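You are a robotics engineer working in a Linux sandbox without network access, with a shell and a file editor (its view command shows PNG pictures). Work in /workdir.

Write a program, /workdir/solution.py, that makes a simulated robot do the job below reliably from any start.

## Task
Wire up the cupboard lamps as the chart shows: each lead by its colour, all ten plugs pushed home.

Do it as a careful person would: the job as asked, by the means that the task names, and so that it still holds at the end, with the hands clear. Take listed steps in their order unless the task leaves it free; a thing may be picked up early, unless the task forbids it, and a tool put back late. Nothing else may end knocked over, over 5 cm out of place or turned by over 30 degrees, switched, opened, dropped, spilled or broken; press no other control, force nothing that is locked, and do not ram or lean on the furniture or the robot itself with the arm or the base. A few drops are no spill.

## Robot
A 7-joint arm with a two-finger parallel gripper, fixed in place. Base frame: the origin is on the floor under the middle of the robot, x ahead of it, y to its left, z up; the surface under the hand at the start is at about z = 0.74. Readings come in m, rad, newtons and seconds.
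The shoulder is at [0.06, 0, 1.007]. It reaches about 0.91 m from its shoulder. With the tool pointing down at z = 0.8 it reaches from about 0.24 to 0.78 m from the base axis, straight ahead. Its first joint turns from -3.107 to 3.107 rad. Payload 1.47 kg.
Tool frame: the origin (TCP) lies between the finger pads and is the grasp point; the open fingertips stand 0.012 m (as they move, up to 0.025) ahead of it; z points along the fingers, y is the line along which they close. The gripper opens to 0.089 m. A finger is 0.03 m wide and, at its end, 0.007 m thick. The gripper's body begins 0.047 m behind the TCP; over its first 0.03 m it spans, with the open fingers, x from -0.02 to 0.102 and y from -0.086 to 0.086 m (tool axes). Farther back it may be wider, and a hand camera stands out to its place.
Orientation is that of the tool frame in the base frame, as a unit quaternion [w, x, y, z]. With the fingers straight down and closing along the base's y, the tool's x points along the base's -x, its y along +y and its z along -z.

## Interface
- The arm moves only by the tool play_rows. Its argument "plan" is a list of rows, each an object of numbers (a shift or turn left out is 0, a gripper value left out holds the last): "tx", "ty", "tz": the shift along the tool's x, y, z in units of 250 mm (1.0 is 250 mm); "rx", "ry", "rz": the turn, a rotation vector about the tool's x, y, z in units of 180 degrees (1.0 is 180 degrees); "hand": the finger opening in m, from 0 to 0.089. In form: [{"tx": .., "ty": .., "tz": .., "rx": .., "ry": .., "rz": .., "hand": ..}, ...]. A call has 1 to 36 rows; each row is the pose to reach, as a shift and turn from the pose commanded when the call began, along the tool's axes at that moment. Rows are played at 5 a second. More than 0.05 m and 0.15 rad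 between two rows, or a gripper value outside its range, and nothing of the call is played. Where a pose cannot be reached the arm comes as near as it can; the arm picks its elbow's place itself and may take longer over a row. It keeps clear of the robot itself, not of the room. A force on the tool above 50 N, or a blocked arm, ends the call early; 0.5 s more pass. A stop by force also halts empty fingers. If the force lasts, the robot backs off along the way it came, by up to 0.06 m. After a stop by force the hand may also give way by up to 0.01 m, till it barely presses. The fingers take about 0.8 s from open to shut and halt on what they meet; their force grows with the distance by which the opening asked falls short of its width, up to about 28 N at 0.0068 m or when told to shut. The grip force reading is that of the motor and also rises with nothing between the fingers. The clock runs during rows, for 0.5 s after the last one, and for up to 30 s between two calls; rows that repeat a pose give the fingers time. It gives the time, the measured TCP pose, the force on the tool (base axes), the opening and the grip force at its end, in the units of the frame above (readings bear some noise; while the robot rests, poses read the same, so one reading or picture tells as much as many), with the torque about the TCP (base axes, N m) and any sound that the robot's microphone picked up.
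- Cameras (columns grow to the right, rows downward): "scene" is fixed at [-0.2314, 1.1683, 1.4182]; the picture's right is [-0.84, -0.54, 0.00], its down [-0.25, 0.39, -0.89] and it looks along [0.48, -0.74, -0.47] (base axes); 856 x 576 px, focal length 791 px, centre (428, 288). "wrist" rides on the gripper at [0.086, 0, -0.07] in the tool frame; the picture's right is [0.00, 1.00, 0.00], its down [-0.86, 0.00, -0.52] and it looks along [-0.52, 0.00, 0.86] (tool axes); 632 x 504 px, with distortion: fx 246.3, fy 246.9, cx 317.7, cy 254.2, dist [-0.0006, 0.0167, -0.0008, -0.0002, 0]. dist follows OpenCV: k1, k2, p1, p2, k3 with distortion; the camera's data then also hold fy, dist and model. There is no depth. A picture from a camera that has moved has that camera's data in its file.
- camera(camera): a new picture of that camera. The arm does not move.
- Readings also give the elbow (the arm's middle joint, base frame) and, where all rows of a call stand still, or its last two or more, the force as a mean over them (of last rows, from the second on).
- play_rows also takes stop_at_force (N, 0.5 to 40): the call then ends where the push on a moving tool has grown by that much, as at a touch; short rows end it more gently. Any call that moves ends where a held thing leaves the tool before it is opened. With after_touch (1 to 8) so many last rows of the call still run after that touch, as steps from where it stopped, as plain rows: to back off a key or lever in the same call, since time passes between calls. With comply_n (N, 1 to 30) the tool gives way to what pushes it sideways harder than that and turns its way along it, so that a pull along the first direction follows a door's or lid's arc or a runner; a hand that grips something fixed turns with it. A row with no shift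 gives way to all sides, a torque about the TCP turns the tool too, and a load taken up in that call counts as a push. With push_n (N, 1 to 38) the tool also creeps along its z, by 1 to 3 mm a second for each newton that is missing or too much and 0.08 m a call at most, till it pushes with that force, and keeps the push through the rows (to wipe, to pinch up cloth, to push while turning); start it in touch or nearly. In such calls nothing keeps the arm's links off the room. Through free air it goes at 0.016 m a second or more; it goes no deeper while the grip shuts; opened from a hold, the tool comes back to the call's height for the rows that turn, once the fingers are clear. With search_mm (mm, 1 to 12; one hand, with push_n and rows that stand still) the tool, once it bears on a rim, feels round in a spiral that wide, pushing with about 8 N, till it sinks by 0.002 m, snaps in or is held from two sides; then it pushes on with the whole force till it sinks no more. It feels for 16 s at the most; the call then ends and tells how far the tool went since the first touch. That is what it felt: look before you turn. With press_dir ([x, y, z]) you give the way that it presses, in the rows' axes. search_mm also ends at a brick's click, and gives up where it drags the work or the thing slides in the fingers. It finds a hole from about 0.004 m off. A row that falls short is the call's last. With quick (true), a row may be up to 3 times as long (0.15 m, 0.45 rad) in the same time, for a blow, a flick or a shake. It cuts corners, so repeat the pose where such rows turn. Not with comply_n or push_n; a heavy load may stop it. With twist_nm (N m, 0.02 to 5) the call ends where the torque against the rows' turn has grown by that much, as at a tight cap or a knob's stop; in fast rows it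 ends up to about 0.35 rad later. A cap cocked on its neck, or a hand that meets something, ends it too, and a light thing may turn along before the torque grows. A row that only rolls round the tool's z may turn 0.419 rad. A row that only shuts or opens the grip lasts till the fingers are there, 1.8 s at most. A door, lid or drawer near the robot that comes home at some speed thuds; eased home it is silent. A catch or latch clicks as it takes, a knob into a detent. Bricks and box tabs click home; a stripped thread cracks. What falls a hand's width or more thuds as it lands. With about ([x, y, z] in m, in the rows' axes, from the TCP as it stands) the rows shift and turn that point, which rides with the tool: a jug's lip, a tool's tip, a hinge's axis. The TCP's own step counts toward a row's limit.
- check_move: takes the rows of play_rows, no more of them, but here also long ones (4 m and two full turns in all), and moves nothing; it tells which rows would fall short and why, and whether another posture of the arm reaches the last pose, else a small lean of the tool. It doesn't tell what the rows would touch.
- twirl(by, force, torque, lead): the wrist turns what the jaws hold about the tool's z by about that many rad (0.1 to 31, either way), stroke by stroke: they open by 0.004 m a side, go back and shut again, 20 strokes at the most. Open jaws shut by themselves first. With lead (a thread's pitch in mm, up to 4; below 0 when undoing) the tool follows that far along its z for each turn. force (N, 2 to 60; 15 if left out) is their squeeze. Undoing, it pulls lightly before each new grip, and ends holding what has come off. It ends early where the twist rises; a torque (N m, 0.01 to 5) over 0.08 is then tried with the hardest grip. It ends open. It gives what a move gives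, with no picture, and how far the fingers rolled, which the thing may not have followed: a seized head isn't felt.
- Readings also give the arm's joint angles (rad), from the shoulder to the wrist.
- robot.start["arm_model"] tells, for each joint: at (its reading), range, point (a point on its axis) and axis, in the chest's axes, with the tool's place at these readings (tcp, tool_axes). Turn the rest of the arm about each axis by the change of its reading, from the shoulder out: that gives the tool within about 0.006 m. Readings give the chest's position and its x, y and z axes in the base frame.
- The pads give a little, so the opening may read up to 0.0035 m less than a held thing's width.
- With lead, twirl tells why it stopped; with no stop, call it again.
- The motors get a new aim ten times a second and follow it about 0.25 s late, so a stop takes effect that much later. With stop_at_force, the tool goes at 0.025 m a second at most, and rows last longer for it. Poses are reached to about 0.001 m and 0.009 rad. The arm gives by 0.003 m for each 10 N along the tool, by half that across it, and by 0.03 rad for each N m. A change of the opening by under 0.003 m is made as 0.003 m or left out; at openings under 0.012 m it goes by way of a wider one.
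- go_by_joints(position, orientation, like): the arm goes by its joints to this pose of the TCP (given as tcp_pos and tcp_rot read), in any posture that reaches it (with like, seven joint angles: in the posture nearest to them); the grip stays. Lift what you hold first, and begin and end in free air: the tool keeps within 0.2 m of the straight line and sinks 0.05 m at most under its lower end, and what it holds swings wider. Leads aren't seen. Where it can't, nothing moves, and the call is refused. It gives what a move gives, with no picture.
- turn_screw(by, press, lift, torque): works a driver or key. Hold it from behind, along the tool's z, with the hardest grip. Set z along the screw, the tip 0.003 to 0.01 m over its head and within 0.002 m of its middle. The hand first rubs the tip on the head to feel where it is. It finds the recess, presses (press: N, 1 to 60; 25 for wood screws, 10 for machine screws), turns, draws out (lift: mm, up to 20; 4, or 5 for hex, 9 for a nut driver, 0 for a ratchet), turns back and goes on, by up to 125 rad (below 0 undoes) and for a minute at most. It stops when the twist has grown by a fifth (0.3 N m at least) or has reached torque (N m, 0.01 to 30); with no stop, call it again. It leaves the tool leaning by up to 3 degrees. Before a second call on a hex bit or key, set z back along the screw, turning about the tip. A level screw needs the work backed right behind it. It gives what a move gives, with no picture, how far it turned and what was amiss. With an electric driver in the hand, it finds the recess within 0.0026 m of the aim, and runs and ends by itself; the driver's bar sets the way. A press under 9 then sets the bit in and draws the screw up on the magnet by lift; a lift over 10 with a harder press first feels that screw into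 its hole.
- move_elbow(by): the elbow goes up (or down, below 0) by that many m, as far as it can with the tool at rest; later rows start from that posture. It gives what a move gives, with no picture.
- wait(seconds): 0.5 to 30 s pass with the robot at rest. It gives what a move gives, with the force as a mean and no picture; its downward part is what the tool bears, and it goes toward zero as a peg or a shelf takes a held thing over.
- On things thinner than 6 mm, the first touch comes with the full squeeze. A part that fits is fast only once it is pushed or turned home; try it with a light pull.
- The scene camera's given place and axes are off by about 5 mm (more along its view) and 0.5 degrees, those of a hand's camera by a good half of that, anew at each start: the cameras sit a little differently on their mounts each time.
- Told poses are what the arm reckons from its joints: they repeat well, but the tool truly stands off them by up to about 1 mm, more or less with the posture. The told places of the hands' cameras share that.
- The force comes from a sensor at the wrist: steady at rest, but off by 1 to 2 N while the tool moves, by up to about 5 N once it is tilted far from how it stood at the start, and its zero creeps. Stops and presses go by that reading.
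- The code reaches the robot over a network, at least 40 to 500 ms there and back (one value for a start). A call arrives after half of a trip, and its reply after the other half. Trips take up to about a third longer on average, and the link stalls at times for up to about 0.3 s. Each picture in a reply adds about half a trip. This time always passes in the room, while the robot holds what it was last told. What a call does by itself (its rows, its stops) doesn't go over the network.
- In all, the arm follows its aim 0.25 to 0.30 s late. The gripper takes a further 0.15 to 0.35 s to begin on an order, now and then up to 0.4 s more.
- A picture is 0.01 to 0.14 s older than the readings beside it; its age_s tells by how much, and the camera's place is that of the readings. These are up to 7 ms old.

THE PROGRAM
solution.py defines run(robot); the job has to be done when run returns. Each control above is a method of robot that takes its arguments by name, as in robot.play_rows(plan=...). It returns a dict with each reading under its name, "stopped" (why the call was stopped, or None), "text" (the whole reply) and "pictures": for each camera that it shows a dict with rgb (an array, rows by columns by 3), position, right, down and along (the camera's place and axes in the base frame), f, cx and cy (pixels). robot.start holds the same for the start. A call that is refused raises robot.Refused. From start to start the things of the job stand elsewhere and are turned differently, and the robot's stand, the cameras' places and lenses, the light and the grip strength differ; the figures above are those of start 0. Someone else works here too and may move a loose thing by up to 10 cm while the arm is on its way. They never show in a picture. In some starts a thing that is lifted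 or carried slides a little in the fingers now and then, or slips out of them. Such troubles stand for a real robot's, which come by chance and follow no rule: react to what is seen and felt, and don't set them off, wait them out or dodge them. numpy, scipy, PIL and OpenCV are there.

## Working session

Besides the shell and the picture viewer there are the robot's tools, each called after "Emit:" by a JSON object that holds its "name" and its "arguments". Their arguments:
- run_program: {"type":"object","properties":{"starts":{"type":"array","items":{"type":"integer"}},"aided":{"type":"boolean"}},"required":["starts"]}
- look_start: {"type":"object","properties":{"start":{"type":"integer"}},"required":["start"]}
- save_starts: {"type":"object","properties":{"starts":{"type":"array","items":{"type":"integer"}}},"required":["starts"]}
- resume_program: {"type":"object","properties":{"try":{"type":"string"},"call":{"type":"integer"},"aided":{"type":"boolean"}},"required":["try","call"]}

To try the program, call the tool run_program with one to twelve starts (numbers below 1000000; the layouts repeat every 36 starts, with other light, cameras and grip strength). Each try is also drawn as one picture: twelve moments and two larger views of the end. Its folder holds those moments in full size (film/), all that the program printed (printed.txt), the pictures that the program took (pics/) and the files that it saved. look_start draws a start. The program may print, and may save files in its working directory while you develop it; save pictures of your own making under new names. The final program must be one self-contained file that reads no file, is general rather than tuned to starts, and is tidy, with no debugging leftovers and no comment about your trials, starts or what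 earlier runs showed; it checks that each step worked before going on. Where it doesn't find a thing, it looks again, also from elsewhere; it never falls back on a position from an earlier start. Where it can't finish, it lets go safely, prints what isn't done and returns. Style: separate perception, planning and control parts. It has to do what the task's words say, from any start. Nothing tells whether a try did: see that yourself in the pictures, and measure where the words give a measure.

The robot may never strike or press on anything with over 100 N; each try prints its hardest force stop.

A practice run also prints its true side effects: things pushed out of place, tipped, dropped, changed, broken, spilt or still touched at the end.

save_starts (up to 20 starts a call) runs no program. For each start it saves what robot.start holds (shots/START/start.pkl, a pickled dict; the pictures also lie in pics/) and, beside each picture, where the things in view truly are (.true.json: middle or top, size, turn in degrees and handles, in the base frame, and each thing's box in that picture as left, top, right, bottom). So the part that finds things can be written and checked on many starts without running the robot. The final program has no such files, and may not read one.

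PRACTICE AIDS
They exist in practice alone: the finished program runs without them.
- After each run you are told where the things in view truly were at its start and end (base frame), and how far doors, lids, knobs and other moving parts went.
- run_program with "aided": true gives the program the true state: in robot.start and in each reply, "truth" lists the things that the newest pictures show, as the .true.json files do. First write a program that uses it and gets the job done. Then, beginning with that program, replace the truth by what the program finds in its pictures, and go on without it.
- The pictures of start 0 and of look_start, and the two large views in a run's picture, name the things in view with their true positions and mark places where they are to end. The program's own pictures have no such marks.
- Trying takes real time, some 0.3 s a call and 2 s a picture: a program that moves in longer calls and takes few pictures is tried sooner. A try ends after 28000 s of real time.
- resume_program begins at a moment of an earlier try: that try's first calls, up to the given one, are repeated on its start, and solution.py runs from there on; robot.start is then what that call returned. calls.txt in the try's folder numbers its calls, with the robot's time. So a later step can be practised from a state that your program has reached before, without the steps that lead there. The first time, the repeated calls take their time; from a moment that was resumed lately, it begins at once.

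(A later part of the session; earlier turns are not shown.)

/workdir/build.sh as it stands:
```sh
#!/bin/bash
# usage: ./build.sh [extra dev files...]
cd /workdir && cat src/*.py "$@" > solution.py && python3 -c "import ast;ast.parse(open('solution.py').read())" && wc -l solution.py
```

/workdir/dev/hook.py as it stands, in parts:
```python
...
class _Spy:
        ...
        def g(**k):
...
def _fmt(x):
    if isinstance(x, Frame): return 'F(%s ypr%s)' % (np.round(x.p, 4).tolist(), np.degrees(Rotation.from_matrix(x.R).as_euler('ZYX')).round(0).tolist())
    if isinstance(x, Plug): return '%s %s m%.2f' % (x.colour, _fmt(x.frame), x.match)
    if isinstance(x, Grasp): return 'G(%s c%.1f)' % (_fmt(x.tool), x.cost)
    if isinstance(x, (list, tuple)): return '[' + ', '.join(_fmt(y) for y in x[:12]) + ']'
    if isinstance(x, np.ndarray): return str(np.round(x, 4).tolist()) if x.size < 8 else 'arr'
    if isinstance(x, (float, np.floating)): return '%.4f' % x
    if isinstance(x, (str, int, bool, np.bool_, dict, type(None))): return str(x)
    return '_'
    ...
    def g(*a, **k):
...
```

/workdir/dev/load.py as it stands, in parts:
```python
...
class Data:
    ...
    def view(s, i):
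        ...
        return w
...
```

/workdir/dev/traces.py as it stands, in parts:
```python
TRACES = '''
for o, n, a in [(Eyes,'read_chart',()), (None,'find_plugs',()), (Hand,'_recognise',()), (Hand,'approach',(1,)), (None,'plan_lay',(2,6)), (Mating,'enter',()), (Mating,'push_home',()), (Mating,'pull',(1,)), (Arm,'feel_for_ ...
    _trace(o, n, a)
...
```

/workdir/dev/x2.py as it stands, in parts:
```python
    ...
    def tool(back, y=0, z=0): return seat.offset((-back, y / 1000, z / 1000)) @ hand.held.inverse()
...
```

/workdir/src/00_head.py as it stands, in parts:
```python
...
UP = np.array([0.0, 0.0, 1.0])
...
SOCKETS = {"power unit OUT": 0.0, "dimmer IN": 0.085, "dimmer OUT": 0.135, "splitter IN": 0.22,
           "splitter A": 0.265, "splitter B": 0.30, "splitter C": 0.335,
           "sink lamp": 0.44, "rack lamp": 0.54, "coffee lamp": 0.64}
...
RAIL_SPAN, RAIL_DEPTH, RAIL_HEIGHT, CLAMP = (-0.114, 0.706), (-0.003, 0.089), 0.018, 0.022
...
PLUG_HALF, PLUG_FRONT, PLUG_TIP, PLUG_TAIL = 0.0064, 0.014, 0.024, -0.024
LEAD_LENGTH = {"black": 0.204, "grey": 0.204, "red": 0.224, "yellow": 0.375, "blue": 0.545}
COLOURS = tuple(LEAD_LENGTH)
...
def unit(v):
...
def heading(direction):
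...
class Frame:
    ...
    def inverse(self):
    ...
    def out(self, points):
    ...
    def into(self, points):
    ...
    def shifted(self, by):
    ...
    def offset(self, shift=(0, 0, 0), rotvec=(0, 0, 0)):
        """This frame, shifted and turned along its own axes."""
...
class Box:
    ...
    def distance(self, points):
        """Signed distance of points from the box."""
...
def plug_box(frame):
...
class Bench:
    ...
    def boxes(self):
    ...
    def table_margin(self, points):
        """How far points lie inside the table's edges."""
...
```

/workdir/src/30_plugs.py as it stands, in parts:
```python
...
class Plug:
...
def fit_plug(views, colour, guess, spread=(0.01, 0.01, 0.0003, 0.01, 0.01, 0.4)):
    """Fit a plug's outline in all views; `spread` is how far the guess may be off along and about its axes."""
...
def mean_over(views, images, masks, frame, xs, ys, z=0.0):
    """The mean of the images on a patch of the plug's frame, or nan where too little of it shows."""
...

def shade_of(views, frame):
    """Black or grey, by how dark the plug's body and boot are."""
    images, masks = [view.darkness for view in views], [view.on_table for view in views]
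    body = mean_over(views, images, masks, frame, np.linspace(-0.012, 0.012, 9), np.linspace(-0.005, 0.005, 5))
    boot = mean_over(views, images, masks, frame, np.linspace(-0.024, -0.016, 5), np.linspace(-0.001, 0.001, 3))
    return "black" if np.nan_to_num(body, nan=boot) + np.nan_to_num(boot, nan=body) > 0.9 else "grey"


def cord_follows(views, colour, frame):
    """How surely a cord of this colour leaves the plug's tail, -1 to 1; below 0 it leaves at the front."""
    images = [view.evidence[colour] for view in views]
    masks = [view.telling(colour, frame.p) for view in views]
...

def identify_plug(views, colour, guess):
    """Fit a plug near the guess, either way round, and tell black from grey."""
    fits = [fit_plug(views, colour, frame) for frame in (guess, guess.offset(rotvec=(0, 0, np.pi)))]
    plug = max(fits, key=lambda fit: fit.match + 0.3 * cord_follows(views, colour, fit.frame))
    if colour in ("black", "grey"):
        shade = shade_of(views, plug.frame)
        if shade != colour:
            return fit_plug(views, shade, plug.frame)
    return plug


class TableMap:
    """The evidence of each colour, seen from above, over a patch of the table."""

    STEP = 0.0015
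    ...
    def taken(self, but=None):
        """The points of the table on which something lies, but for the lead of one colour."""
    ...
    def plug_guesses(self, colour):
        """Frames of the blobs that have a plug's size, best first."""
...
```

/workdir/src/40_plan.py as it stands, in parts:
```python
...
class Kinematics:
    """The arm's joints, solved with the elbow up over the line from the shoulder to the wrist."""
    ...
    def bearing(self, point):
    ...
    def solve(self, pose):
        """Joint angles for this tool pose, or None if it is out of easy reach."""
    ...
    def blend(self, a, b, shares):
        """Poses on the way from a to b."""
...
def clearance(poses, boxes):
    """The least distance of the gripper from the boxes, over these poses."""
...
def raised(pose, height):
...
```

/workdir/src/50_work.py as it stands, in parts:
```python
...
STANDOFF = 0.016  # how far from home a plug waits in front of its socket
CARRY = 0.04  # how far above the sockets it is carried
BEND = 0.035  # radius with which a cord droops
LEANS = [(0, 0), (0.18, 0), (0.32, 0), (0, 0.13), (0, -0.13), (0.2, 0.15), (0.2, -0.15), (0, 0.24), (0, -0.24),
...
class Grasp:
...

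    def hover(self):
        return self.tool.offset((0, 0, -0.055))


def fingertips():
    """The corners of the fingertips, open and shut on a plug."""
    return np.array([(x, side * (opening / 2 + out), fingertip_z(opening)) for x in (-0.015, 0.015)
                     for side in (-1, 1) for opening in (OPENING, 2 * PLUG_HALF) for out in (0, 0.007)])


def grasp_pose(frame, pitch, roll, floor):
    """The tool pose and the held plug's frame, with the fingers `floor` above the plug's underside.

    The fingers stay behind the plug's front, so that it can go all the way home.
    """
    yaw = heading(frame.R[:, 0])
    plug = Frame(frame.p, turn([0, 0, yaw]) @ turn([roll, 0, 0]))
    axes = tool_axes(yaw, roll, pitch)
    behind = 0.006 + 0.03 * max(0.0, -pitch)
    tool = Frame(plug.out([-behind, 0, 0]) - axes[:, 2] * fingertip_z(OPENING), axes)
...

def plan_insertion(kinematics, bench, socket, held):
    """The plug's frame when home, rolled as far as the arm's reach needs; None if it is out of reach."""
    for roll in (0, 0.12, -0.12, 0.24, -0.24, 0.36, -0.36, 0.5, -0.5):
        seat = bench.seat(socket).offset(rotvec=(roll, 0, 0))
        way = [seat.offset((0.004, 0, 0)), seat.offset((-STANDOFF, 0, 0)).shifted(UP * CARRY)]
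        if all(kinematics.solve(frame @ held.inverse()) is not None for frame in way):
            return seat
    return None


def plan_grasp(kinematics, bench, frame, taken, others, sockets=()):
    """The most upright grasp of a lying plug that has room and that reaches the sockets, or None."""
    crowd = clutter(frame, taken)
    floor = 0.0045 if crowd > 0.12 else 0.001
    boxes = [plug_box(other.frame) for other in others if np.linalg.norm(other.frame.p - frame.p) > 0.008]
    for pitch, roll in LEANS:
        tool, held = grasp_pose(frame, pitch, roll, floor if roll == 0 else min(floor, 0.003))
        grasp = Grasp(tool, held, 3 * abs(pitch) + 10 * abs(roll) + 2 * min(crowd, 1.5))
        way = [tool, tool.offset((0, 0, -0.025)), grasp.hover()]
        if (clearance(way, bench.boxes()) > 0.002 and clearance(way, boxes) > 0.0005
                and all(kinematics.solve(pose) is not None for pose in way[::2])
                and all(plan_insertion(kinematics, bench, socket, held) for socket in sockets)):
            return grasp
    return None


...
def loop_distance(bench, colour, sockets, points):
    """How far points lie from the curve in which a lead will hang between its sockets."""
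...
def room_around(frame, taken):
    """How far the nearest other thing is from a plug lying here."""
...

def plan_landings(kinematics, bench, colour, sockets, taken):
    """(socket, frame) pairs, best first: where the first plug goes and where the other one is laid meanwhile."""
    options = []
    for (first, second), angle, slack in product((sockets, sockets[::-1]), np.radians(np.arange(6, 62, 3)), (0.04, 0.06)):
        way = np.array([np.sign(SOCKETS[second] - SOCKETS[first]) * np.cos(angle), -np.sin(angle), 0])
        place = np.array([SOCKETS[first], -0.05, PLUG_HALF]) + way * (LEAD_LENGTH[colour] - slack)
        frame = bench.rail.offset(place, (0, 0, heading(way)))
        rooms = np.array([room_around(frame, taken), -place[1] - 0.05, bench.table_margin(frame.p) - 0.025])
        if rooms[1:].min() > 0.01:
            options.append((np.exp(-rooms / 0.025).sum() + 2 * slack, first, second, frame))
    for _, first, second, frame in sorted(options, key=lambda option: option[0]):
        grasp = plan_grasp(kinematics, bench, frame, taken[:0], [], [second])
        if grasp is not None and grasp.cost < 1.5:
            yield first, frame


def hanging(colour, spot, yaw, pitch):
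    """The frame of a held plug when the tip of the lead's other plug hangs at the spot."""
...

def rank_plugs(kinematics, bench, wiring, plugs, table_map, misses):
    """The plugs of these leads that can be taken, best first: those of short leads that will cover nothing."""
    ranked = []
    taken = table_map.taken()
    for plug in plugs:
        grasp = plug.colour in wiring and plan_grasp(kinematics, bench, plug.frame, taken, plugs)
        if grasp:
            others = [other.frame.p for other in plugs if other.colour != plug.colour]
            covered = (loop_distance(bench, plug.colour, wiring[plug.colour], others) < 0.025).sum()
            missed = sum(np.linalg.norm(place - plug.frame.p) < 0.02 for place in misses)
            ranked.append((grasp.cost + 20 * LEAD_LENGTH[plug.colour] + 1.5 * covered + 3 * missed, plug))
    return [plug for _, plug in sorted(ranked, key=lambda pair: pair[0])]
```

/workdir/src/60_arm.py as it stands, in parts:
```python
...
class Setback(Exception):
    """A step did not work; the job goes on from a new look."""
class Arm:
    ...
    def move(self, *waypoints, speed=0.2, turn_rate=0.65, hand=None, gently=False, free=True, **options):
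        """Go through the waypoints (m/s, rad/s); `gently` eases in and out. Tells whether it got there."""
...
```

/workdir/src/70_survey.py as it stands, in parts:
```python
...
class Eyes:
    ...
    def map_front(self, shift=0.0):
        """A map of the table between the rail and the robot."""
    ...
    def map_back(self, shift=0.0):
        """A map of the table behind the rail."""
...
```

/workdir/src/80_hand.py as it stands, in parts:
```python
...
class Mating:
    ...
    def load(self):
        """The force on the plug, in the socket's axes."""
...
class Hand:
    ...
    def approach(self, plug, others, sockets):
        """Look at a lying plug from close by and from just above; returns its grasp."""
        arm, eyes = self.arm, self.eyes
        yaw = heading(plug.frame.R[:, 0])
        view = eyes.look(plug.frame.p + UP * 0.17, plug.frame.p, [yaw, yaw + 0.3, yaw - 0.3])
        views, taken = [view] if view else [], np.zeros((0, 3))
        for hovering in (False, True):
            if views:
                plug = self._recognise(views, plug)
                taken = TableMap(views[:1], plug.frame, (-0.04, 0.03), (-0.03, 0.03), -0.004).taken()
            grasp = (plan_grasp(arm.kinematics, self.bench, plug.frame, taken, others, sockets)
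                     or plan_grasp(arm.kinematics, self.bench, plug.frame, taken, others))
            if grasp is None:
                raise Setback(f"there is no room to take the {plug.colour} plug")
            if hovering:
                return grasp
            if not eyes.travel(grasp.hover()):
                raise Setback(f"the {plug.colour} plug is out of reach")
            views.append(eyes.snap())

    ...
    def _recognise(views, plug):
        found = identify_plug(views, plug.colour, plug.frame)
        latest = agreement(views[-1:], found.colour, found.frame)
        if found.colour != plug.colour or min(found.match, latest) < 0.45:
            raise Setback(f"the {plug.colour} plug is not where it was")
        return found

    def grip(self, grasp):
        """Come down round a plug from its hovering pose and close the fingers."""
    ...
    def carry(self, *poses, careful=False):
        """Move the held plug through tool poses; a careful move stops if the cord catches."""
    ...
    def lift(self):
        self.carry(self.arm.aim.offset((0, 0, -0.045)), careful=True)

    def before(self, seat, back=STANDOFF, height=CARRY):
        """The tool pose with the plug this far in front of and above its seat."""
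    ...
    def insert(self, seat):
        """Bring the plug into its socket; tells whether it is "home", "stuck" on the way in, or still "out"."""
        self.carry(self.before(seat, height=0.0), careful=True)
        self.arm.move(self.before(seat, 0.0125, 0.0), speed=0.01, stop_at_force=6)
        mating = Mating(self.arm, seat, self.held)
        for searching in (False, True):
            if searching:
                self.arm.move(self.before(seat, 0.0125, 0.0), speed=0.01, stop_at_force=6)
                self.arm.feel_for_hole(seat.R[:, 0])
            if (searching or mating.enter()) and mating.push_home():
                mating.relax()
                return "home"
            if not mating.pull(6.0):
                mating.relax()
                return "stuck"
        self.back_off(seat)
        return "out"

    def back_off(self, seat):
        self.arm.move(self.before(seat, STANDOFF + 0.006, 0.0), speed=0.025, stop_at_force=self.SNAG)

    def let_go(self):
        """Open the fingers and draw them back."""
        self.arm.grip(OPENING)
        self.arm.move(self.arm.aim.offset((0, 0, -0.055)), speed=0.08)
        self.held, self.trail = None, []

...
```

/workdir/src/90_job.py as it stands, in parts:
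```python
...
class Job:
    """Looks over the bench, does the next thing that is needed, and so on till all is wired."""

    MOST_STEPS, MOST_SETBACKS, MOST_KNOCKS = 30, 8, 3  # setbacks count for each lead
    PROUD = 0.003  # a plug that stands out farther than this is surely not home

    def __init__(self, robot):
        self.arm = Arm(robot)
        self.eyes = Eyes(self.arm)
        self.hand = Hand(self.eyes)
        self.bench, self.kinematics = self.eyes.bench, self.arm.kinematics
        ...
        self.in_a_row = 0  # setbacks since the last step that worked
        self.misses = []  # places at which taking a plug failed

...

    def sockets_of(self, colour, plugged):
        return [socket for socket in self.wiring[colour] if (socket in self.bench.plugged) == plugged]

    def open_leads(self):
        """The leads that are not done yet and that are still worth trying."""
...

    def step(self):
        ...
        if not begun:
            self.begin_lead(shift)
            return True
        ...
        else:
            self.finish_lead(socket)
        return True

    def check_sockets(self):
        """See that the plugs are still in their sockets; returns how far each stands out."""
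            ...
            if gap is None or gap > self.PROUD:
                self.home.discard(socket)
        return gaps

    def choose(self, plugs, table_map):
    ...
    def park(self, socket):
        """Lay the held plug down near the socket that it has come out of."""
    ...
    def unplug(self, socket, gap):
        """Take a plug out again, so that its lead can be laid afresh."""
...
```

```bash
cd /workdir; python3 - <<'EOF'
import re
def sub(path, a, b):
    s = open(path).read(); assert s.count(a) == 1, (path, a, s.count(a)); open(path, 'w').write(s.replace(a, b))
def func(path, name, new, indent=''):
    s = open(path).read()
    m = re.search(r'^%sdef %s\(.*?(?=^%s(?:def |class |@)|^# ====|^(?:def|class) |\Z)' % (indent, name, indent), s, flags=re.S | re.M); assert m, name
    tail = '\n' * (len(m.group(0)) - len(m.group(0).rstrip('\n')))
    open(path, 'w').write(s[:m.start()] + (new.strip('\n') + tail if new else '') + s[m.end():])
open('dev/ed.py', 'w').write('''import re
def sub(path, a, b):
    s = open(path).read(); assert s.count(a) == 1, (path, a, s.count(a)); open(path, 'w').write(s.replace(a, b))
def func(path, name, new, indent=''):
    s = open(path).read()
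    m = re.search(r'^%sdef %s\\(.*?(?=^%s(?:def |class |@)|^# ====|^(?:def|class) |\\Z)' % (indent, name, indent), s, flags=re.S | re.M); assert m, name
    tail = '\\n' * (len(m.group(0)) - len(m.group(0).rstrip('\\n')))
    open(path, 'w').write(s[:m.start()] + (new.strip('\\n') + tail if new else '') + s[m.end():])
HEAD, VIEW, BENCH, PLUGS, PLAN, WORK, ARM, EYES, HAND, JOB = ['/workdir/src/%s.py' % n for n in ('00_head', '10_view', '20_bench', '30_plugs', '40_plan', '50_work', '60_arm', '70_survey', '80_hand', '90_job')]
''')
exec(open('dev/ed.py').read())
func(PLUGS, 'identify_plug', '''
def identify_plug(views, colour, guess):
    """Fit a plug near the guess, either way round, and tell black from grey and from a shadow."""
    fits = [fit_plug(views, colour, frame) for frame in (guess, guess.offset(rotvec=(0, 0, np.pi)))]
    plug = max(fits, key=lambda fit: fit.match + 0.3 * cord_follows(views, colour, fit.frame))
    if colour in ("black", "grey"):
        shade = shade_of(views, plug.frame)
        if shade is None:
            return Plug(colour, plug.frame, 0.0)
        if shade != colour:
            plug = fit_plug(views, shade, plug.frame)
    plug.match += 0.3 * min(cord_follows(views, colour, plug.frame) - 0.5, 0.0)
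    return plug
''')
func(PLUGS, 'shade_of', '''
def shade_of(views, frame):
    """Black or grey, by how dark the plug's body and boot are; None for a shadow, which keeps the wood's hue."""
    images, masks = [view.darkness for view in views], [view.on_table for view in views]
    patch = np.linspace(-0.012, 0.012, 9), np.linspace(-0.005, 0.005, 5)
    if mean_over(views, [np.clip(view.paleness, -1, 2) for view in views], masks, frame, *patch) < 0.3:
        return None
    body = mean_over(views, images, masks, frame, *patch)
    boot = mean_over(views, images, masks, frame, np.linspace(-0.024, -0.016, 5), np.linspace(-0.001, 0.001, 3))
    return "black" if np.nan_to_num(body, nan=boot) + np.nan_to_num(boot, nan=body) > 0.9 else "grey"
''')
func(PLUGS, 'find_plugs', '''
def find_plugs(table_map, loose):
    """The plugs on the map; `loose` tells how many of each colour are not in a socket."""
    plugs = []
    for colour in sorted({"black" if colour == "grey" else colour for colour in loose if loose[colour]}):
        for guess in table_map.plug_guesses(colour)[:12]:
            views = sorted(table_map.views, key=lambda view: np.linalg.norm(view.camera.p - guess.p))[:3]
            plugs.append(identify_plug(views, colour, guess))
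    distinct = []
    for plug in sorted(plugs, key=lambda plug: -plug.match):
        if (plug.match > 0.5 and sum(other.colour == plug.colour for other in distinct) < loose[plug.colour]
                and all(plug_box(other.frame).distance(plug.frame.p) > 0.002 for other in distinct)):
            distinct.append(plug)
    return distinct
''')
func(WORK, 'plan_landings', '''
def plan_landings(kinematics, bench, colour, sockets, taken, others):
    """The best places for a lead's second plug to wait in, while its first is in a socket."""
    options = []
    for (first, second), angle in product((sockets, sockets[::-1]), np.radians(np.arange(3, 62, 3))):
        side = np.sign(SOCKETS[second] - SOCKETS[first])

        def lying(root, slack, straightening):
            way, axis = (np.array([side * np.cos(a), -np.sin(a), 0]) for a in (angle, angle - straightening))
            place = np.array([SOCKETS[first], -root, PLUG_HALF]) + way * (LEAD_LENGTH[colour] - slack)
            return bench.rail.offset(place, (0, 0, heading(axis)))

        laid, settled = lying(0.05, 0.04, 0.0), lying(0.072, 0.066, 0.2)  # the cord's bend at the socket shifts it
        rooms = np.array([room_around(settled, taken), -bench.rail.into(laid.p)[1] - 0.05,
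                          bench.table_margin(settled.p) - 0.02])
        if rooms[1:].min() > 0.01:
            crowd = sum(np.exp(-plug_box(settled).distance(other.frame.p) / 0.025) for other in others)
            options.append((np.exp(-rooms / 0.022).sum() + 3 * crowd, first, second, laid, settled))
    landings = []
    for cost, first, second, laid, settled in sorted(options, key=lambda option: option[0]):
        if sum(landing.socket == first for landing in landings) < 4:
            grasp = plan_grasp(kinematics, bench, settled, taken[:0], [], [second])
            if grasp is not None and grasp.cost < 1.5:
                landings.append(Landing(first, laid, cost + 0.3 * grasp.cost))
    return sorted(landings, key=lambda landing: landing.cost)
''')
sub(WORK, '''    def hover(self):
        return self.tool.offset((0, 0, -0.055))
''', '''    def hover(self):
        return self.tool.offset((0, 0, -HOVER))


@dataclass
class Landing:
    socket: str  # for the lead's first plug
    frame: Frame  # where its second plug is laid
    cost: float


@dataclass
class Route:
    """How a held plug gets to its socket: tool poses on which its cord may catch, and those that follow."""
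    socket: str
    seat: Frame
    wary: list
    free: list
''')
sub(WORK, 'BEND = 0.035', 'HOVER = 0.055  # how far the hand stands back from a grasp\nBEND = 0.035')
sub(WORK, '''def plan_insertion(''', '''def before_seat(seat, held, back=STANDOFF, height=CARRY):
    """The tool pose with the held plug this far in front of and above its seat."""
    return seat.offset((-back, 0, 0)).shifted(UP * height) @ held.inverse()


def plan_insertion(''')
sub(WORK, '''        way = [seat.offset((0.004, 0, 0)), seat.offset((-STANDOFF, 0, 0)).shifted(UP * CARRY)]
        if all(kinematics.solve(frame @ held.inverse()) is not None for frame in way):
''', '''        if all(kinematics.solve(pose) is not None for pose in (before_seat(seat, held, -0.004, 0.0), before_seat(seat, held))):
''')
func(WORK, 'plan_lay', '''
def plan_lay(kinematics, bench, colour, start, held, tail, landings):
    """The route that lifts a lead clear, moves it over a landing and lays it out towards its socket; or None.

    `tail` is where its other plug lies, if that is known.
    """
    def passable(*way):
        poses = [pose for a, b in zip(way, way[1:]) for pose in kinematics.blend(a, b, np.linspace(1, 0.2, 5))]
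        return all(kinematics.solve(pose) is not None for pose in poses) and clearance(poses, bench.boxes()) > 0.008

    behind_rail = tail is None or max(bench.rail.into(start.p)[1], bench.rail.into(tail)[1]) > 0
    if tail is None:
        tail = (start @ held).out([-LEAD_LENGTH[colour] / 2, 0, 0])
    along, depth, _ = bench.rail.into((2 * start.p + tail) / 3)
    if bench.rail.into(start.p)[1] > 0:
        origin = bench.rail.out([along, RAIL_DEPTH[1] + 0.04, 0.1])
    else:
        origin = bench.rail.out([along, np.clip(depth, bench.top[0][1] + 0.09, -0.08), 0.1 if behind_rail else 0.04])
    inward = unit((kinematics.shoulder - start.p) * [1, 1, 0])
    rises = [start.shifted(UP * up + inward * near) for near, up in product((0.0, 0.03), (0.05, 0.12))]
    rises = [rise for rise in rises if passable(start, rise)]
    for landing in landings:
        seat = plan_insertion(kinematics, bench, landing.socket, held)
        spot = landing.frame.out([PLUG_TIP, 0, 0])
        stages = [origin, np.r_[spot[:2], origin[2]], spot]
        yaws = (heading(-landing.frame.R[:, 0]), heading(bench.rail.R[:, 1]), kinematics.bearing(spot), None)
        for pitch, yaw in product((0, 0.5, 0.9, 1.3), yaws if seat else ()):
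            hangs = [hanging(colour, stage, kinematics.bearing(stage) if yaw is None else yaw, pitch) @ held.inverse()
                     for stage in stages]
            if kinematics.solve(hangs[0]) is not None and passable(*hangs, before_seat(seat, held)):
                for rise in rises:
                    if passable(rise, hangs[0]):
                        return Route(landing.socket, seat, [rise, hangs[0]], [*hangs[1:], before_seat(seat, held)])
    return None


def plan_carry(kinematics, bench, socket, start, held):
    """The route of a lead's second plug to its socket, or None."""
    seat = plan_insertion(kinematics, bench, socket, held)
    if seat is None:
        return None
    goal = before_seat(seat, held)
    return Route(socket, seat, [raised(start, goal.p[2]), goal], [])
''')
func(WORK, 'rank_plugs', '''
class Chooser:
    """Picks the plug to take next, from those in sight, and plans its route."""

    def __init__(self, kinematics, bench, wiring, front, plugs):
        self.kinematics, self.bench, self.wiring, self.front, self.plugs = kinematics, bench, wiring, front, plugs
        self.landings = lru_cache(self._landings)

    def free_sockets(self, colour):
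        return [socket for socket in self.wiring[colour] if socket not in self.bench.plugged]

    def _landings(self, colour):
        others = [plug for plug in self.plugs if plug.colour != colour]
        return plan_landings(self.kinematics, self.bench, colour, self.wiring[colour], self.front.taken(but=colour), others)

    def route(self, plug, start, held):
        """The route of this plug, lifted to the tool pose `start`; or None."""
        sockets = self.free_sockets(plug.colour)
        if len(sockets) == 1:
            return plan_carry(self.kinematics, self.bench, sockets[0], start, held)
        tail = next((other.frame.p for other in self.plugs if other.colour == plug.colour and other is not plug), None)
        return plan_lay(self.kinematics, self.bench, plug.colour, start, held, tail, self.landings(plug.colour))

    def choose(self, candidates, taken, misses):
        """Begun leads come first, then short ones that have room to be laid and that will cover nothing."""
        ranked = []
        for plug in candidates:
            sockets = self.free_sockets(plug.colour)
            grasp = plan_grasp(self.kinematics, self.bench, plug.frame, taken, self.plugs, sockets)
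            if grasp is None or (len(sockets) == 2 and not self.landings(plug.colour)):
                continue
            cost = grasp.cost + 3 * misses(plug) + 10 * max(0.72 - plug.match, 0.0)
            if len(sockets) == 2:
                others = [other.frame.p for other in self.plugs if other.colour != plug.colour]
                covered = (loop_distance(self.bench, plug.colour, sockets, others) < 0.025).sum()
                cost += 20 * LEAD_LENGTH[plug.colour] + 1.5 * covered + 2 * self.landings(plug.colour)[0].cost
            ranked.append((cost, plug, grasp))
        for _, plug, grasp in sorted(ranked, key=lambda option: option[0]):
            if self.route(plug, grasp.hover(), grasp.held) is not None:
                return plug
        return None
''')
sub(WORK, '''def plan_grasp(kinematics, bench, frame, taken, others, sockets=()):
    """The most upright grasp of a lying plug that has room and that reaches the sockets, or None."""''', '''def plan_grasp(kinematics, bench, frame, taken, others, sockets):
    """The most upright grasp of a lying plug that has room and that reaches one of the sockets, or None."""''')
sub(WORK, 'and all(plan_insertion(kinematics, bench, socket, held) for socket in sockets)):', 'and any(plan_insertion(kinematics, bench, socket, held) for socket in sockets)):')
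sub(HAND, '''            grasp = (plan_grasp(arm.kinematics, self.bench, plug.frame, taken, others, sockets)
                     or plan_grasp(arm.kinematics, self.bench, plug.frame, taken, others))
''', '''            grasp = plan_grasp(arm.kinematics, self.bench, plug.frame, taken, others, sockets)
''')
sub(HAND, 'min(found.match, latest) < 0.45', 'found.match < 0.55 or latest < 0.45')
func(HAND, 'before', '', '    ')
sub(HAND, 'self.carry(self.arm.aim.offset((0, 0, -0.045)), careful=True)', 'self.carry(self.arm.aim.offset((0, 0, -HOVER)), careful=True)')
sub(HAND, 'self.arm.move(self.arm.aim.offset((0, 0, -0.055)), speed=0.08)', 'self.arm.move(self.arm.aim.offset((0, 0, -HOVER)), speed=0.08)')
sub(HAND, '''        self.carry(self.before(seat, height=0.0), careful=True)
        self.arm.move(self.before(seat, 0.0125, 0.0), speed=0.01, stop_at_force=6)
''', '''        mouth = before_seat(seat, self.held, 0.0125, 0.0)
        self.carry(before_seat(seat, self.held, height=0.0), careful=True)
        self.arm.move(mouth, speed=0.01, stop_at_force=6)
''')
sub(HAND, 'self.arm.move(self.before(seat, 0.0125, 0.0), speed=0.01, stop_at_force=6)', 'self.arm.move(mouth, speed=0.01, stop_at_force=6)')
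sub(HAND, 'self.before(seat, STANDOFF + 0.006, 0.0)', 'before_seat(seat, self.held, STANDOFF + 0.006, 0.0)')

for n in ('open_leads', 'step', 'choose', 'take', 'begin_lead', 'finish_lead', 'sockets_of'): func(JOB, n, '@@%s@@' % n if n in ('step',) else '', '    ')
s = open(JOB).read()
s = s.replace('@@step@@', '''    def leads_to_do(self):
        """The leads that are not done yet; those that keep failing wait for the others, and at last are left."""
        rounds = {colour: self.setbacks[colour] // self.PATIENCE for colour in COLOURS
                  if not self.home.issuperset(self.wiring[colour])}
        return [colour for colour in rounds if rounds[colour] == min(*rounds.values(), 1)]

    def step(self):
        """Look, and do the next thing; tells whether there was anything to do."""
        shift = (0.0, 0.06, -0.06)[self.in_a_row % 3]
        self.at_work = self.leads_to_do()
        self.front = self.eyes.map_front(shift)
        gaps = self.check_sockets()
        self.at_work = self.leads_to_do()
        if not self.at_work:
            return False
        begun = [socket for socket, colour in self.bench.plugged.items() if colour in self.at_work]
        proud = [socket for socket in begun if socket not in self.home]
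        if proud:
            self.at_work = [self.bench.plugged[proud[0]]]
            (self.press_home if self.in_a_row < 3 else self.unplug)(proud[0], gaps[proud[0]])
            return True
        chooser, plug = self.find_next(shift, look_behind=not begun)
        if plug is not None:
            self.plug_in(chooser, plug)
        elif begun and self.in_a_row:
            self.at_work = [self.bench.plugged[begun[0]]]
            self.unplug(begun[0], gaps[begun[0]])
        else:
            raise Setback("no plug that can be taken is in sight")
        return True''')
open(JOB, 'w').write(s)
func(JOB, 'plug_in', '''
    def times_missed(self, plug):
        return sum(miss.colour == plug.colour and np.linalg.norm(miss.frame.p - plug.frame.p) < 0.02 for miss in self.misses)

    def find_next(self, shift, look_behind):
        """The plug to take next (or None) with the chooser that picked it."""
        def choose(table_map, most_misses):
            candidates = [plug for plug in plugs if plug.colour in self.at_work and self.times_missed(plug) <= most_misses]
            chooser = Chooser(self.kinematics, self.bench, self.wiring, self.front, plugs)
            return chooser, chooser.choose(candidates, table_map.taken(), self.times_missed)

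        loose = Counter(COLOURS * 2) - Counter(self.bench.plugged.values())
        plugs = find_plugs(self.front, loose)
        chooser, plug = choose(self.front, 2)
        if plug is None and look_behind:
            back = self.eyes.map_back(shift)
            plugs += find_plugs(back, loose - Counter(plug.colour for plug in plugs))
            return choose(back, np.inf)
        return chooser, plug

    def plug_in(self, chooser, plug):
        """Take a loose plug to its socket and insert it; one that won't go in is put down, to be taken afresh."""
        hand = self.hand
        self.at_work = [plug.colour]
        self.misses.append(plug)
        hand.grip(hand.approach(plug, chooser.plugs, chooser.free_sockets(plug.colour)))
        hand.lift()
        route = chooser.route(plug, self.arm.aim, hand.held)
        if route is None:
            raise Setback("there is no way to the socket with this grip")
        hand.carry(*route.wary, careful=True)
        hand.carry(*route.free)
        self.misses.pop()
        self.bench.plugged[route.socket] = plug.colour
        outcome = hand.insert(route.seat)
        if outcome == "out":
            self.park(route.socket)
            raise Setback(f"the plug did not find the hole of {route.socket}")
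        hand.let_go()
        if outcome == "stuck":
            raise Setback(f"the plug did not go all the way into {route.socket}")
        self.home.add(route.socket)
''', '    ')
sub(JOB, '''    MOST_STEPS, MOST_SETBACKS, MOST_KNOCKS = 30, 8, 3  # setbacks count for each lead
''', '''    MOST_STEPS, MOST_KNOCKS = 32, 3
    PATIENCE = 4  # setbacks with one lead before the others get their turn
''')
sub(JOB, "self.misses = []  # places at which taking a plug failed", "self.misses = []  # the plugs, as they lay, that could not be taken to a socket")
sub(JOB, '''        self.home.discard(socket)
        came_out''', '''        self.home.discard(socket)
        self.misses = [miss for miss in self.misses if miss.colour != self.bench.plugged[socket]]
        came_out''')
sub('dev/traces.py', "(None,'plan_lay',(2,6))", "(None,'plan_lay',(2,)), (None,'plan_landings',(2,))")
sub('dev/hook.py', "    if isinstance(x, Grasp)", "    if isinstance(x, Landing): return 'L(%s %s c%.2f)' % (x.socket, _fmt(x.frame), x.cost)\n    if isinstance(x, Route): return 'R(%s %s %s)' % (x.socket, _fmt(x.wary), _fmt(x.free))\n    if isinstance(x, Grasp)")
EOF
./build.sh dev/traces.py dev/hook.py
cat > dev/pl0.py <<'EOF'
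exec(open('/workdir/dev/load.py').read())
import sys, time
W = {'black': ['power unit OUT', 'dimmer IN'], 'grey': ['dimmer OUT', 'splitter IN'], 'red': ['splitter C', 'sink lamp'], 'yellow': ['splitter B', 'rack lamp'], 'blue': ['splitter A', 'coffee lamp']}
for run, fi, bi in (('014_start7', 10, 81), ('014_start2', 10, None), ('014_start6', 10, None)):
    d = Data('/workdir/runs/' + run); b = d.bench; s = int(run.split('start')[1])
    kin = Kinematics(pickle.load(open(f'/workdir/shots/{s}/start.pkl', 'rb'))); t = time.time()
    (l, f), (r, bk) = b.top
    front = TableMap([d.view(fi + k) for k in range(4)], b.rail, (l, r), (f, 0.1), PLUG_HALF)
    plugs = find_plugs(front, Counter(COLOURS * 2))
    if bi: plugs += find_plugs(TableMap([d.view(bi + k) for k in range(4)], b.rail, (l, r), (0, bk), PLUG_HALF), Counter(blue=2))
    print(run, round(time.time() - t, 1)); ch = Chooser(kin, b, W, front, plugs)
    for p in plugs:
        t = time.time(); g = plan_grasp(kin, b, p.frame, front.taken(), plugs, W[p.colour]); r = g and ch.route(p, g.hover(), g.held)
        print('  ', p.colour, b.rail.into(p.frame.p)[:2].round(3), round(p.match, 2), g and round(g.cost, 2), r and r.socket, [round(x.cost, 2) for x in ch.landings(p.colour)][:4], round(time.time() - t, 1))
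    print(ch.choose(plugs, front.taken(), lambda p: 0).colour)
EOF
python3 dev/pl0.py
```

```text
1863 solution.py
014_start7 3.6
   red [ 0.537 -0.06 ] 0.94 0.0 splitter C [np.float64(0.19), np.float64(0.19), np.float64(0.2), np.float64(0.21)] 0.3
   yellow [ 0.658 -0.107] 0.94 0.0 splitter B [np.float64(0.19), np.float64(0.19), np.float64(0.2), np.float64(0.21)] 0.3
   red [ 0.316 -0.028] 0.93 2.4 splitter C [np.float64(0.19), np.float64(0.19), np.float64(0.2), np.float64(0.21)] 0.2
   yellow [ 0.286 -0.076] 0.92 0.0 splitter B [np.float64(0.19), np.float64(0.19), np.float64(0.2), np.float64(0.21)] 0.1
   black [-0.033 -0.176] 0.9 0.0 power unit OUT [np.float64(0.29), np.float64(0.3), np.float64(0.3), np.float64(0.34)] 0.3
   black [ 0.149 -0.086] 0.87 0.0 power unit OUT [np.float64(0.29), np.float64(0.3), np.float64(0.3), np.float64(0.34)] 0.1
   grey [-0.129 -0.052] 0.79 0.96 dimmer OUT [np.float64(0.27), np.float64(0.28), np.float64(0.29), np.float64(0.29)] 0.3
   grey [ 0.042 -0.161] 0.73 2.42 dimmer OUT [np.float64(0.27), np.float64(0.28), np.float64(0.29), np.float64(0.29)] 0.2
   blue [0.007 0.169] 0.94 None None [np.float64(0.33), np.float64(0.37), np.float64(0.4), np.float64(0.5)] 0.3
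   blue [0.548 0.136] 0.9 0.0 splitter A [np.float64(0.33), np.float64(0.37), np.float64(0.4), np.float64(0.5)] 0.1
black
014_start2 3.2
   red [ 0.562 -0.038] 0.95 2.1 splitter C [np.float64(0.71), np.float64(0.73), np.float64(0.75), np.float64(0.78)] 0.3
   yellow [ 0.659 -0.094] 0.95 0.0 splitter B [np.float64(0.15), np.float64(0.2), np.float64(0.21), np.float64(0.32)] 0.3
   red [ 0.35  -0.109] 0.94 0.0 splitter C [np.float64(0.71), np.float64(0.73), np.float64(0.75), np.float64(0.78)] 0.2
   yellow [ 0.296 -0.182] 0.93 0.9 splitter B [np.float64(0.15), np.float64(0.2), np.float64(0.21), np.float64(0.32)] 0.2
   black [ 0.196 -0.192] 0.91 0.0 dimmer IN [np.float64(0.55), np.float64(0.56), np.float64(0.57), np.float64(0.58)] 0.3
   black [-0.005 -0.162] 0.9 0.0 dimmer IN [np.float64(0.55), np.float64(0.56), np.float64(0.57), np.float64(0.58)] 0.2
   grey [-0.083 -0.054] 0.81 0.54 dimmer OUT [np.float64(0.81), np.float64(0.83), np.float64(0.84), np.float64(0.86)] 0.3
   grey [ 0.104 -0.131] 0.77 0.0 dimmer OUT [np.float64(0.81), np.float64(0.83), np.float64(0.84), np.float64(0.86)] 0.1
black
014_start6 2.4
   yellow [ 0.606 -0.17 ] 0.93 0.36 splitter B [np.float64(0.38), np.float64(0.39), np.float64(0.57), np.float64(0.59)] 0.3
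   red [ 0.5  -0.06] 0.93 0.0 splitter C [np.float64(0.3), np.float64(0.32), np.float64(0.39), np.float64(0.42)] 0.3
   red [ 0.279 -0.088] 0.92 0.0 splitter C [np.float64(0.3), np.float64(0.32), np.float64(0.39), np.float64(0.42)] 0.1
   yellow [ 0.235 -0.203] 0.91 1.03 splitter B [np.float64(0.38), np.float64(0.39), np.float64(0.57), np.float64(0.59)] 0.1
   black [ 0.158 -0.05 ] 0.88 0.0 power unit OUT [np.float64(0.98), np.float64(1.0), np.float64(1.0), np.float64(1.03)] 0.3
   grey [-0.02  -0.129] 0.88 0.0 splitter IN [np.float64(0.26), np.float64(0.27), np.float64(0.27), np.float64(0.29)] 0.3
   grey [ 0.18  -0.094] 0.87 0.0 splitter IN [np.float64(0.26), np.float64(0.27), np.float64(0.27), np.float64(0.29)] 0.1
   black [-0.046 -0.041] 0.84 1.3 power unit OUT [np.float64(0.98), np.float64(1.0), np.float64(1.0), np.float64(1.03)] 0.2
red
```

```bash
cd /workdir; ls; wc -l src/*.py; cat build.sh; cat src/00_head.py
```

```text
build.sh
dev
pics
runs
shots
solution.py
src
start0
v
  195 src/00_head.py
  200 src/10_view.py
  164 src/20_bench.py
  200 src/30_plugs.py
  146 src/40_plan.py
  253 src/50_work.py
  118 src/60_arm.py
  161 src/70_survey.py
  199 src/80_hand.py
  144 src/90_job.py
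 1780 total
#!/bin/bash
# usage: ./build.sh [extra dev files...]
cd /workdir && cat src/*.py "$@" > solution.py && python3 -c "import ast;ast.parse(open('solution.py').read())" && wc -l solution.py
"""Wire up the cupboard lamps: read the chart, then plug in both ends of the five leads.

Perception finds the rail, its sockets, the chart and the plugs in wrist pictures.
Planning chooses viewpoints, grasps, the order of work and where loose ends are laid.
Control moves the arm, checks each step and repeats what did not work.
"""
from collections import Counter
from dataclasses import dataclass
from functools import cached_property, lru_cache
from itertools import product

import cv2
import numpy as np
from scipy.ndimage import label, maximum_filter
from scipy.optimize import least_squares, linear_sum_assignment
from scipy.spatial.transform import Rotation

# ======================================================================================
# Dimensions of the kit (m) and geometry
# ======================================================================================

TABLE_Z = 0.74
UP = np.array([0.0, 0.0, 1.0])

# Rail frame: the origin is on the table under the first socket; x runs along the rail to the
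# lamps, y into the sockets, z up.
SOCKETS = {"power unit OUT": 0.0, "dimmer IN": 0.085, "dimmer OUT": 0.135, "splitter IN": 0.22,
           "splitter A": 0.265, "splitter B": 0.30, "splitter C": 0.335,
           "sink lamp": 0.44, "rack lamp": 0.54, "coffee lamp": 0.64}
SOCKET_HEIGHT = 0.036
RAIL_SPAN, RAIL_DEPTH, RAIL_HEIGHT, CLAMP = (-0.114, 0.706), (-0.003, 0.089), 0.018, 0.022
UNIT_DEPTH = 0.072
UNITS = ((-0.085, 0.026, 0.058), (0.065, 0.155, 0.058), (0.2, 0.361, 0.058),  # from, to, top
         (0.404, 0.476, 0.065), (0.504, 0.576, 0.065), (0.604, 0.676, 0.065))

CHART_WIDTH, CHART_LENGTH, CHART_LEAN, CHART_BASE = 0.42, 0.305, np.radians(30), 0.193

# Plug frame: the origin is in the middle of the square body; x points to the barrel's tip.
PLUG_HALF, PLUG_FRONT, PLUG_TIP, PLUG_TAIL = 0.0064, 0.014, 0.024, -0.024
LEAD_LENGTH = {"black": 0.204, "grey": 0.204, "red": 0.224, "yellow": 0.375, "blue": 0.545}
COLOURS = tuple(LEAD_LENGTH)
OPENING = 0.022  # of the empty hand


def unit(v):
    return v / np.linalg.norm(v, axis=-1, keepdims=True)


def ramp(x, low, high):
    return np.clip((x - low) / (high - low), 0.0, 1.0)


def wrap(angle):
    return (angle + np.pi) % (2 * np.pi) - np.pi


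def turn(rotvec):
    return cv2.Rodrigues(np.array(rotvec, float))[0]


def turn_between(a, b):
    """The rotation vector, in the axes of a, that takes orientation a to b."""
    return Rotation.from_matrix(a.T @ b).as_rotvec()


def between(x, low, high):
    return (x >= low) & (x <= high)


def heading(direction):
    return np.arctan2(direction[1], direction[0])


@dataclass
class Frame:
    """A place p with axes R (as columns)."""
    p: np.ndarray
    R: np.ndarray

    def __matmul__(self, other):
        return Frame(self.out(other.p), self.R @ other.R)

    def inverse(self):
        return Frame(-self.p @ self.R, self.R.T)

    def out(self, points):
        return np.asarray(points, float) @ self.R.T + self.p

    def into(self, points):
        return (np.asarray(points, float) - self.p) @ self.R

    def shifted(self, by):
        return Frame(self.p + by, self.R)

    def offset(self, shift=(0, 0, 0), rotvec=(0, 0, 0)):
        """This frame, shifted and turned along its own axes."""
        return self @ Frame(np.array(shift, float), turn(rotvec))


def level_frame(x, y, z, yaw):
    return Frame(np.array([x, y, z], float), turn([0, 0, yaw]))


@dataclass
class Box:
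    frame: Frame
    low: tuple
    high: tuple

    def distance(self, points):
        """Signed distance of points from the box."""
        local = self.frame.into(points)
        gap = np.maximum(self.low - local, local - self.high)
        return np.linalg.norm(np.maximum(gap, 0), axis=-1) + np.minimum(gap.max(axis=-1), 0)

    def corners(self):
        return self.frame.out(list(product(*zip(self.low, self.high))))

    def hit(self, origin, rays):
        """How far each ray goes till it meets the box (inf for a miss)."""
        start = self.frame.into(origin)
        near, far = 0.0, np.inf
        for axis in range(3):
            slope = rays @ self.frame.R[:, axis].astype(np.float32) + 1e-9
            a = float(self.low[axis] - start[axis]) / slope
            b = float(self.high[axis] - start[axis]) / slope
            near, far = np.maximum(near, np.minimum(a, b)), np.minimum(far, np.maximum(a, b))
        return np.where(near < far, near, np.inf)


def plug_box(frame):
    return Box(frame, (PLUG_TAIL, -PLUG_HALF, -PLUG_HALF), (PLUG_FRONT + 0.006, PLUG_HALF, PLUG_HALF))


def fingertip_z(opening):
    """How far the fingertips stand ahead of the TCP: the fingers swing on parallel links."""
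    return np.sqrt(0.055 ** 2 - (opening / 2 - 0.009) ** 2) - 0.030


def hand_parts(opening):
    """The gripper as convex parts, each given by the corners of its two end faces (tool frame)."""
    def slab(z, half_x, y_low, y_high, x=0.0):
        return [(x - half_x, y_low, z), (x + half_x, y_low, z), (x + half_x, y_high, z), (x - half_x, y_high, z)]

    y, tip = opening / 2, fingertip_z(opening)
    sections = [slab(tip, 0.015, y, y + 0.007), slab(tip - 0.036, 0.016, y, y + 0.014),
                slab(tip - 0.058, 0.017, y, y + 0.035), slab(-0.09, 0.018, 0.01, 0.062)]
    finger = [np.array(a + b) for a, b in zip(sections, sections[1:])]
    body = [slab(-0.047, 0.022, -0.035, 0.035), slab(-0.075, 0.038, -0.052, 0.052), slab(-0.30, 0.06, -0.055, 0.055)]
    camera = slab(-0.05, 0.02, -0.022, 0.022, 0.085) + slab(-0.10, 0.025, -0.022, 0.022, 0.085)
    return (finger + [part * [1, -1, 1] for part in finger]
            + [np.array(a + b) for a, b in zip(body, body[1:])] + [np.array(camera)])


class Bench:
    """What stands still: the rail, the table top and the chart, as far as they are known."""

    def __init__(self):
        self.rail = None
        self.chart = None  # level frame at the middle of the chart's foot, axes like the rail's
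        self.top = ((RAIL_SPAN[0] - 0.2, -0.2), (RAIL_SPAN[1] + 0.15, 0.3))  # table, in the rail frame
        self.plugged = {}  # socket: colour of the plug in it

    def rail_boxes(self):
        if self.rail is None:
            return []
        (x0, x1), (y0, y1) = RAIL_SPAN, RAIL_DEPTH
        return ([Box(self.rail, (x0, y0, 0), (x1, y1, RAIL_HEIGHT)),
                 Box(self.rail, (x0 - CLAMP, 0.027, 0), (x1 + CLAMP, 0.06, RAIL_HEIGHT + 0.003))]
                + [Box(self.rail, (a, 0, 0), (b, UNIT_DEPTH, top)) for a, b, top in UNITS])

    def chart_sheet(self):
        """The chart's face: x to the right, y up the sheet, z out of it."""
        return self.chart.offset(rotvec=(np.pi / 2 - CHART_LEAN, 0, 0))

    def chart_boxes(self):
        if self.chart is None:
            return []
        half = CHART_WIDTH / 2 + 0.005
        return [Box(self.chart_sheet(), (-half, 0, -0.03), (half, CHART_LENGTH + 0.005, 0.006)),
                Box(self.chart, (-half, 0, 0), (half, CHART_BASE, 0.01))]

    def boxes(self):
        return self.rail_boxes() + self.chart_boxes() + [plug_box(self.seat(socket)) for socket in self.plugged]

    def table_margin(self, points):
        """How far points lie inside the table's edges."""
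        local = self.rail.into(points)[..., :2]
        return np.minimum(local - self.top[0], self.top[1] - local).min(axis=-1)

    def seat(self, socket):
        """The frame of a plug that is home in this socket."""
        return self.rail.offset((SOCKETS[socket], -PLUG_FRONT, SOCKET_HEIGHT), (0, 0, np.pi / 2))
```

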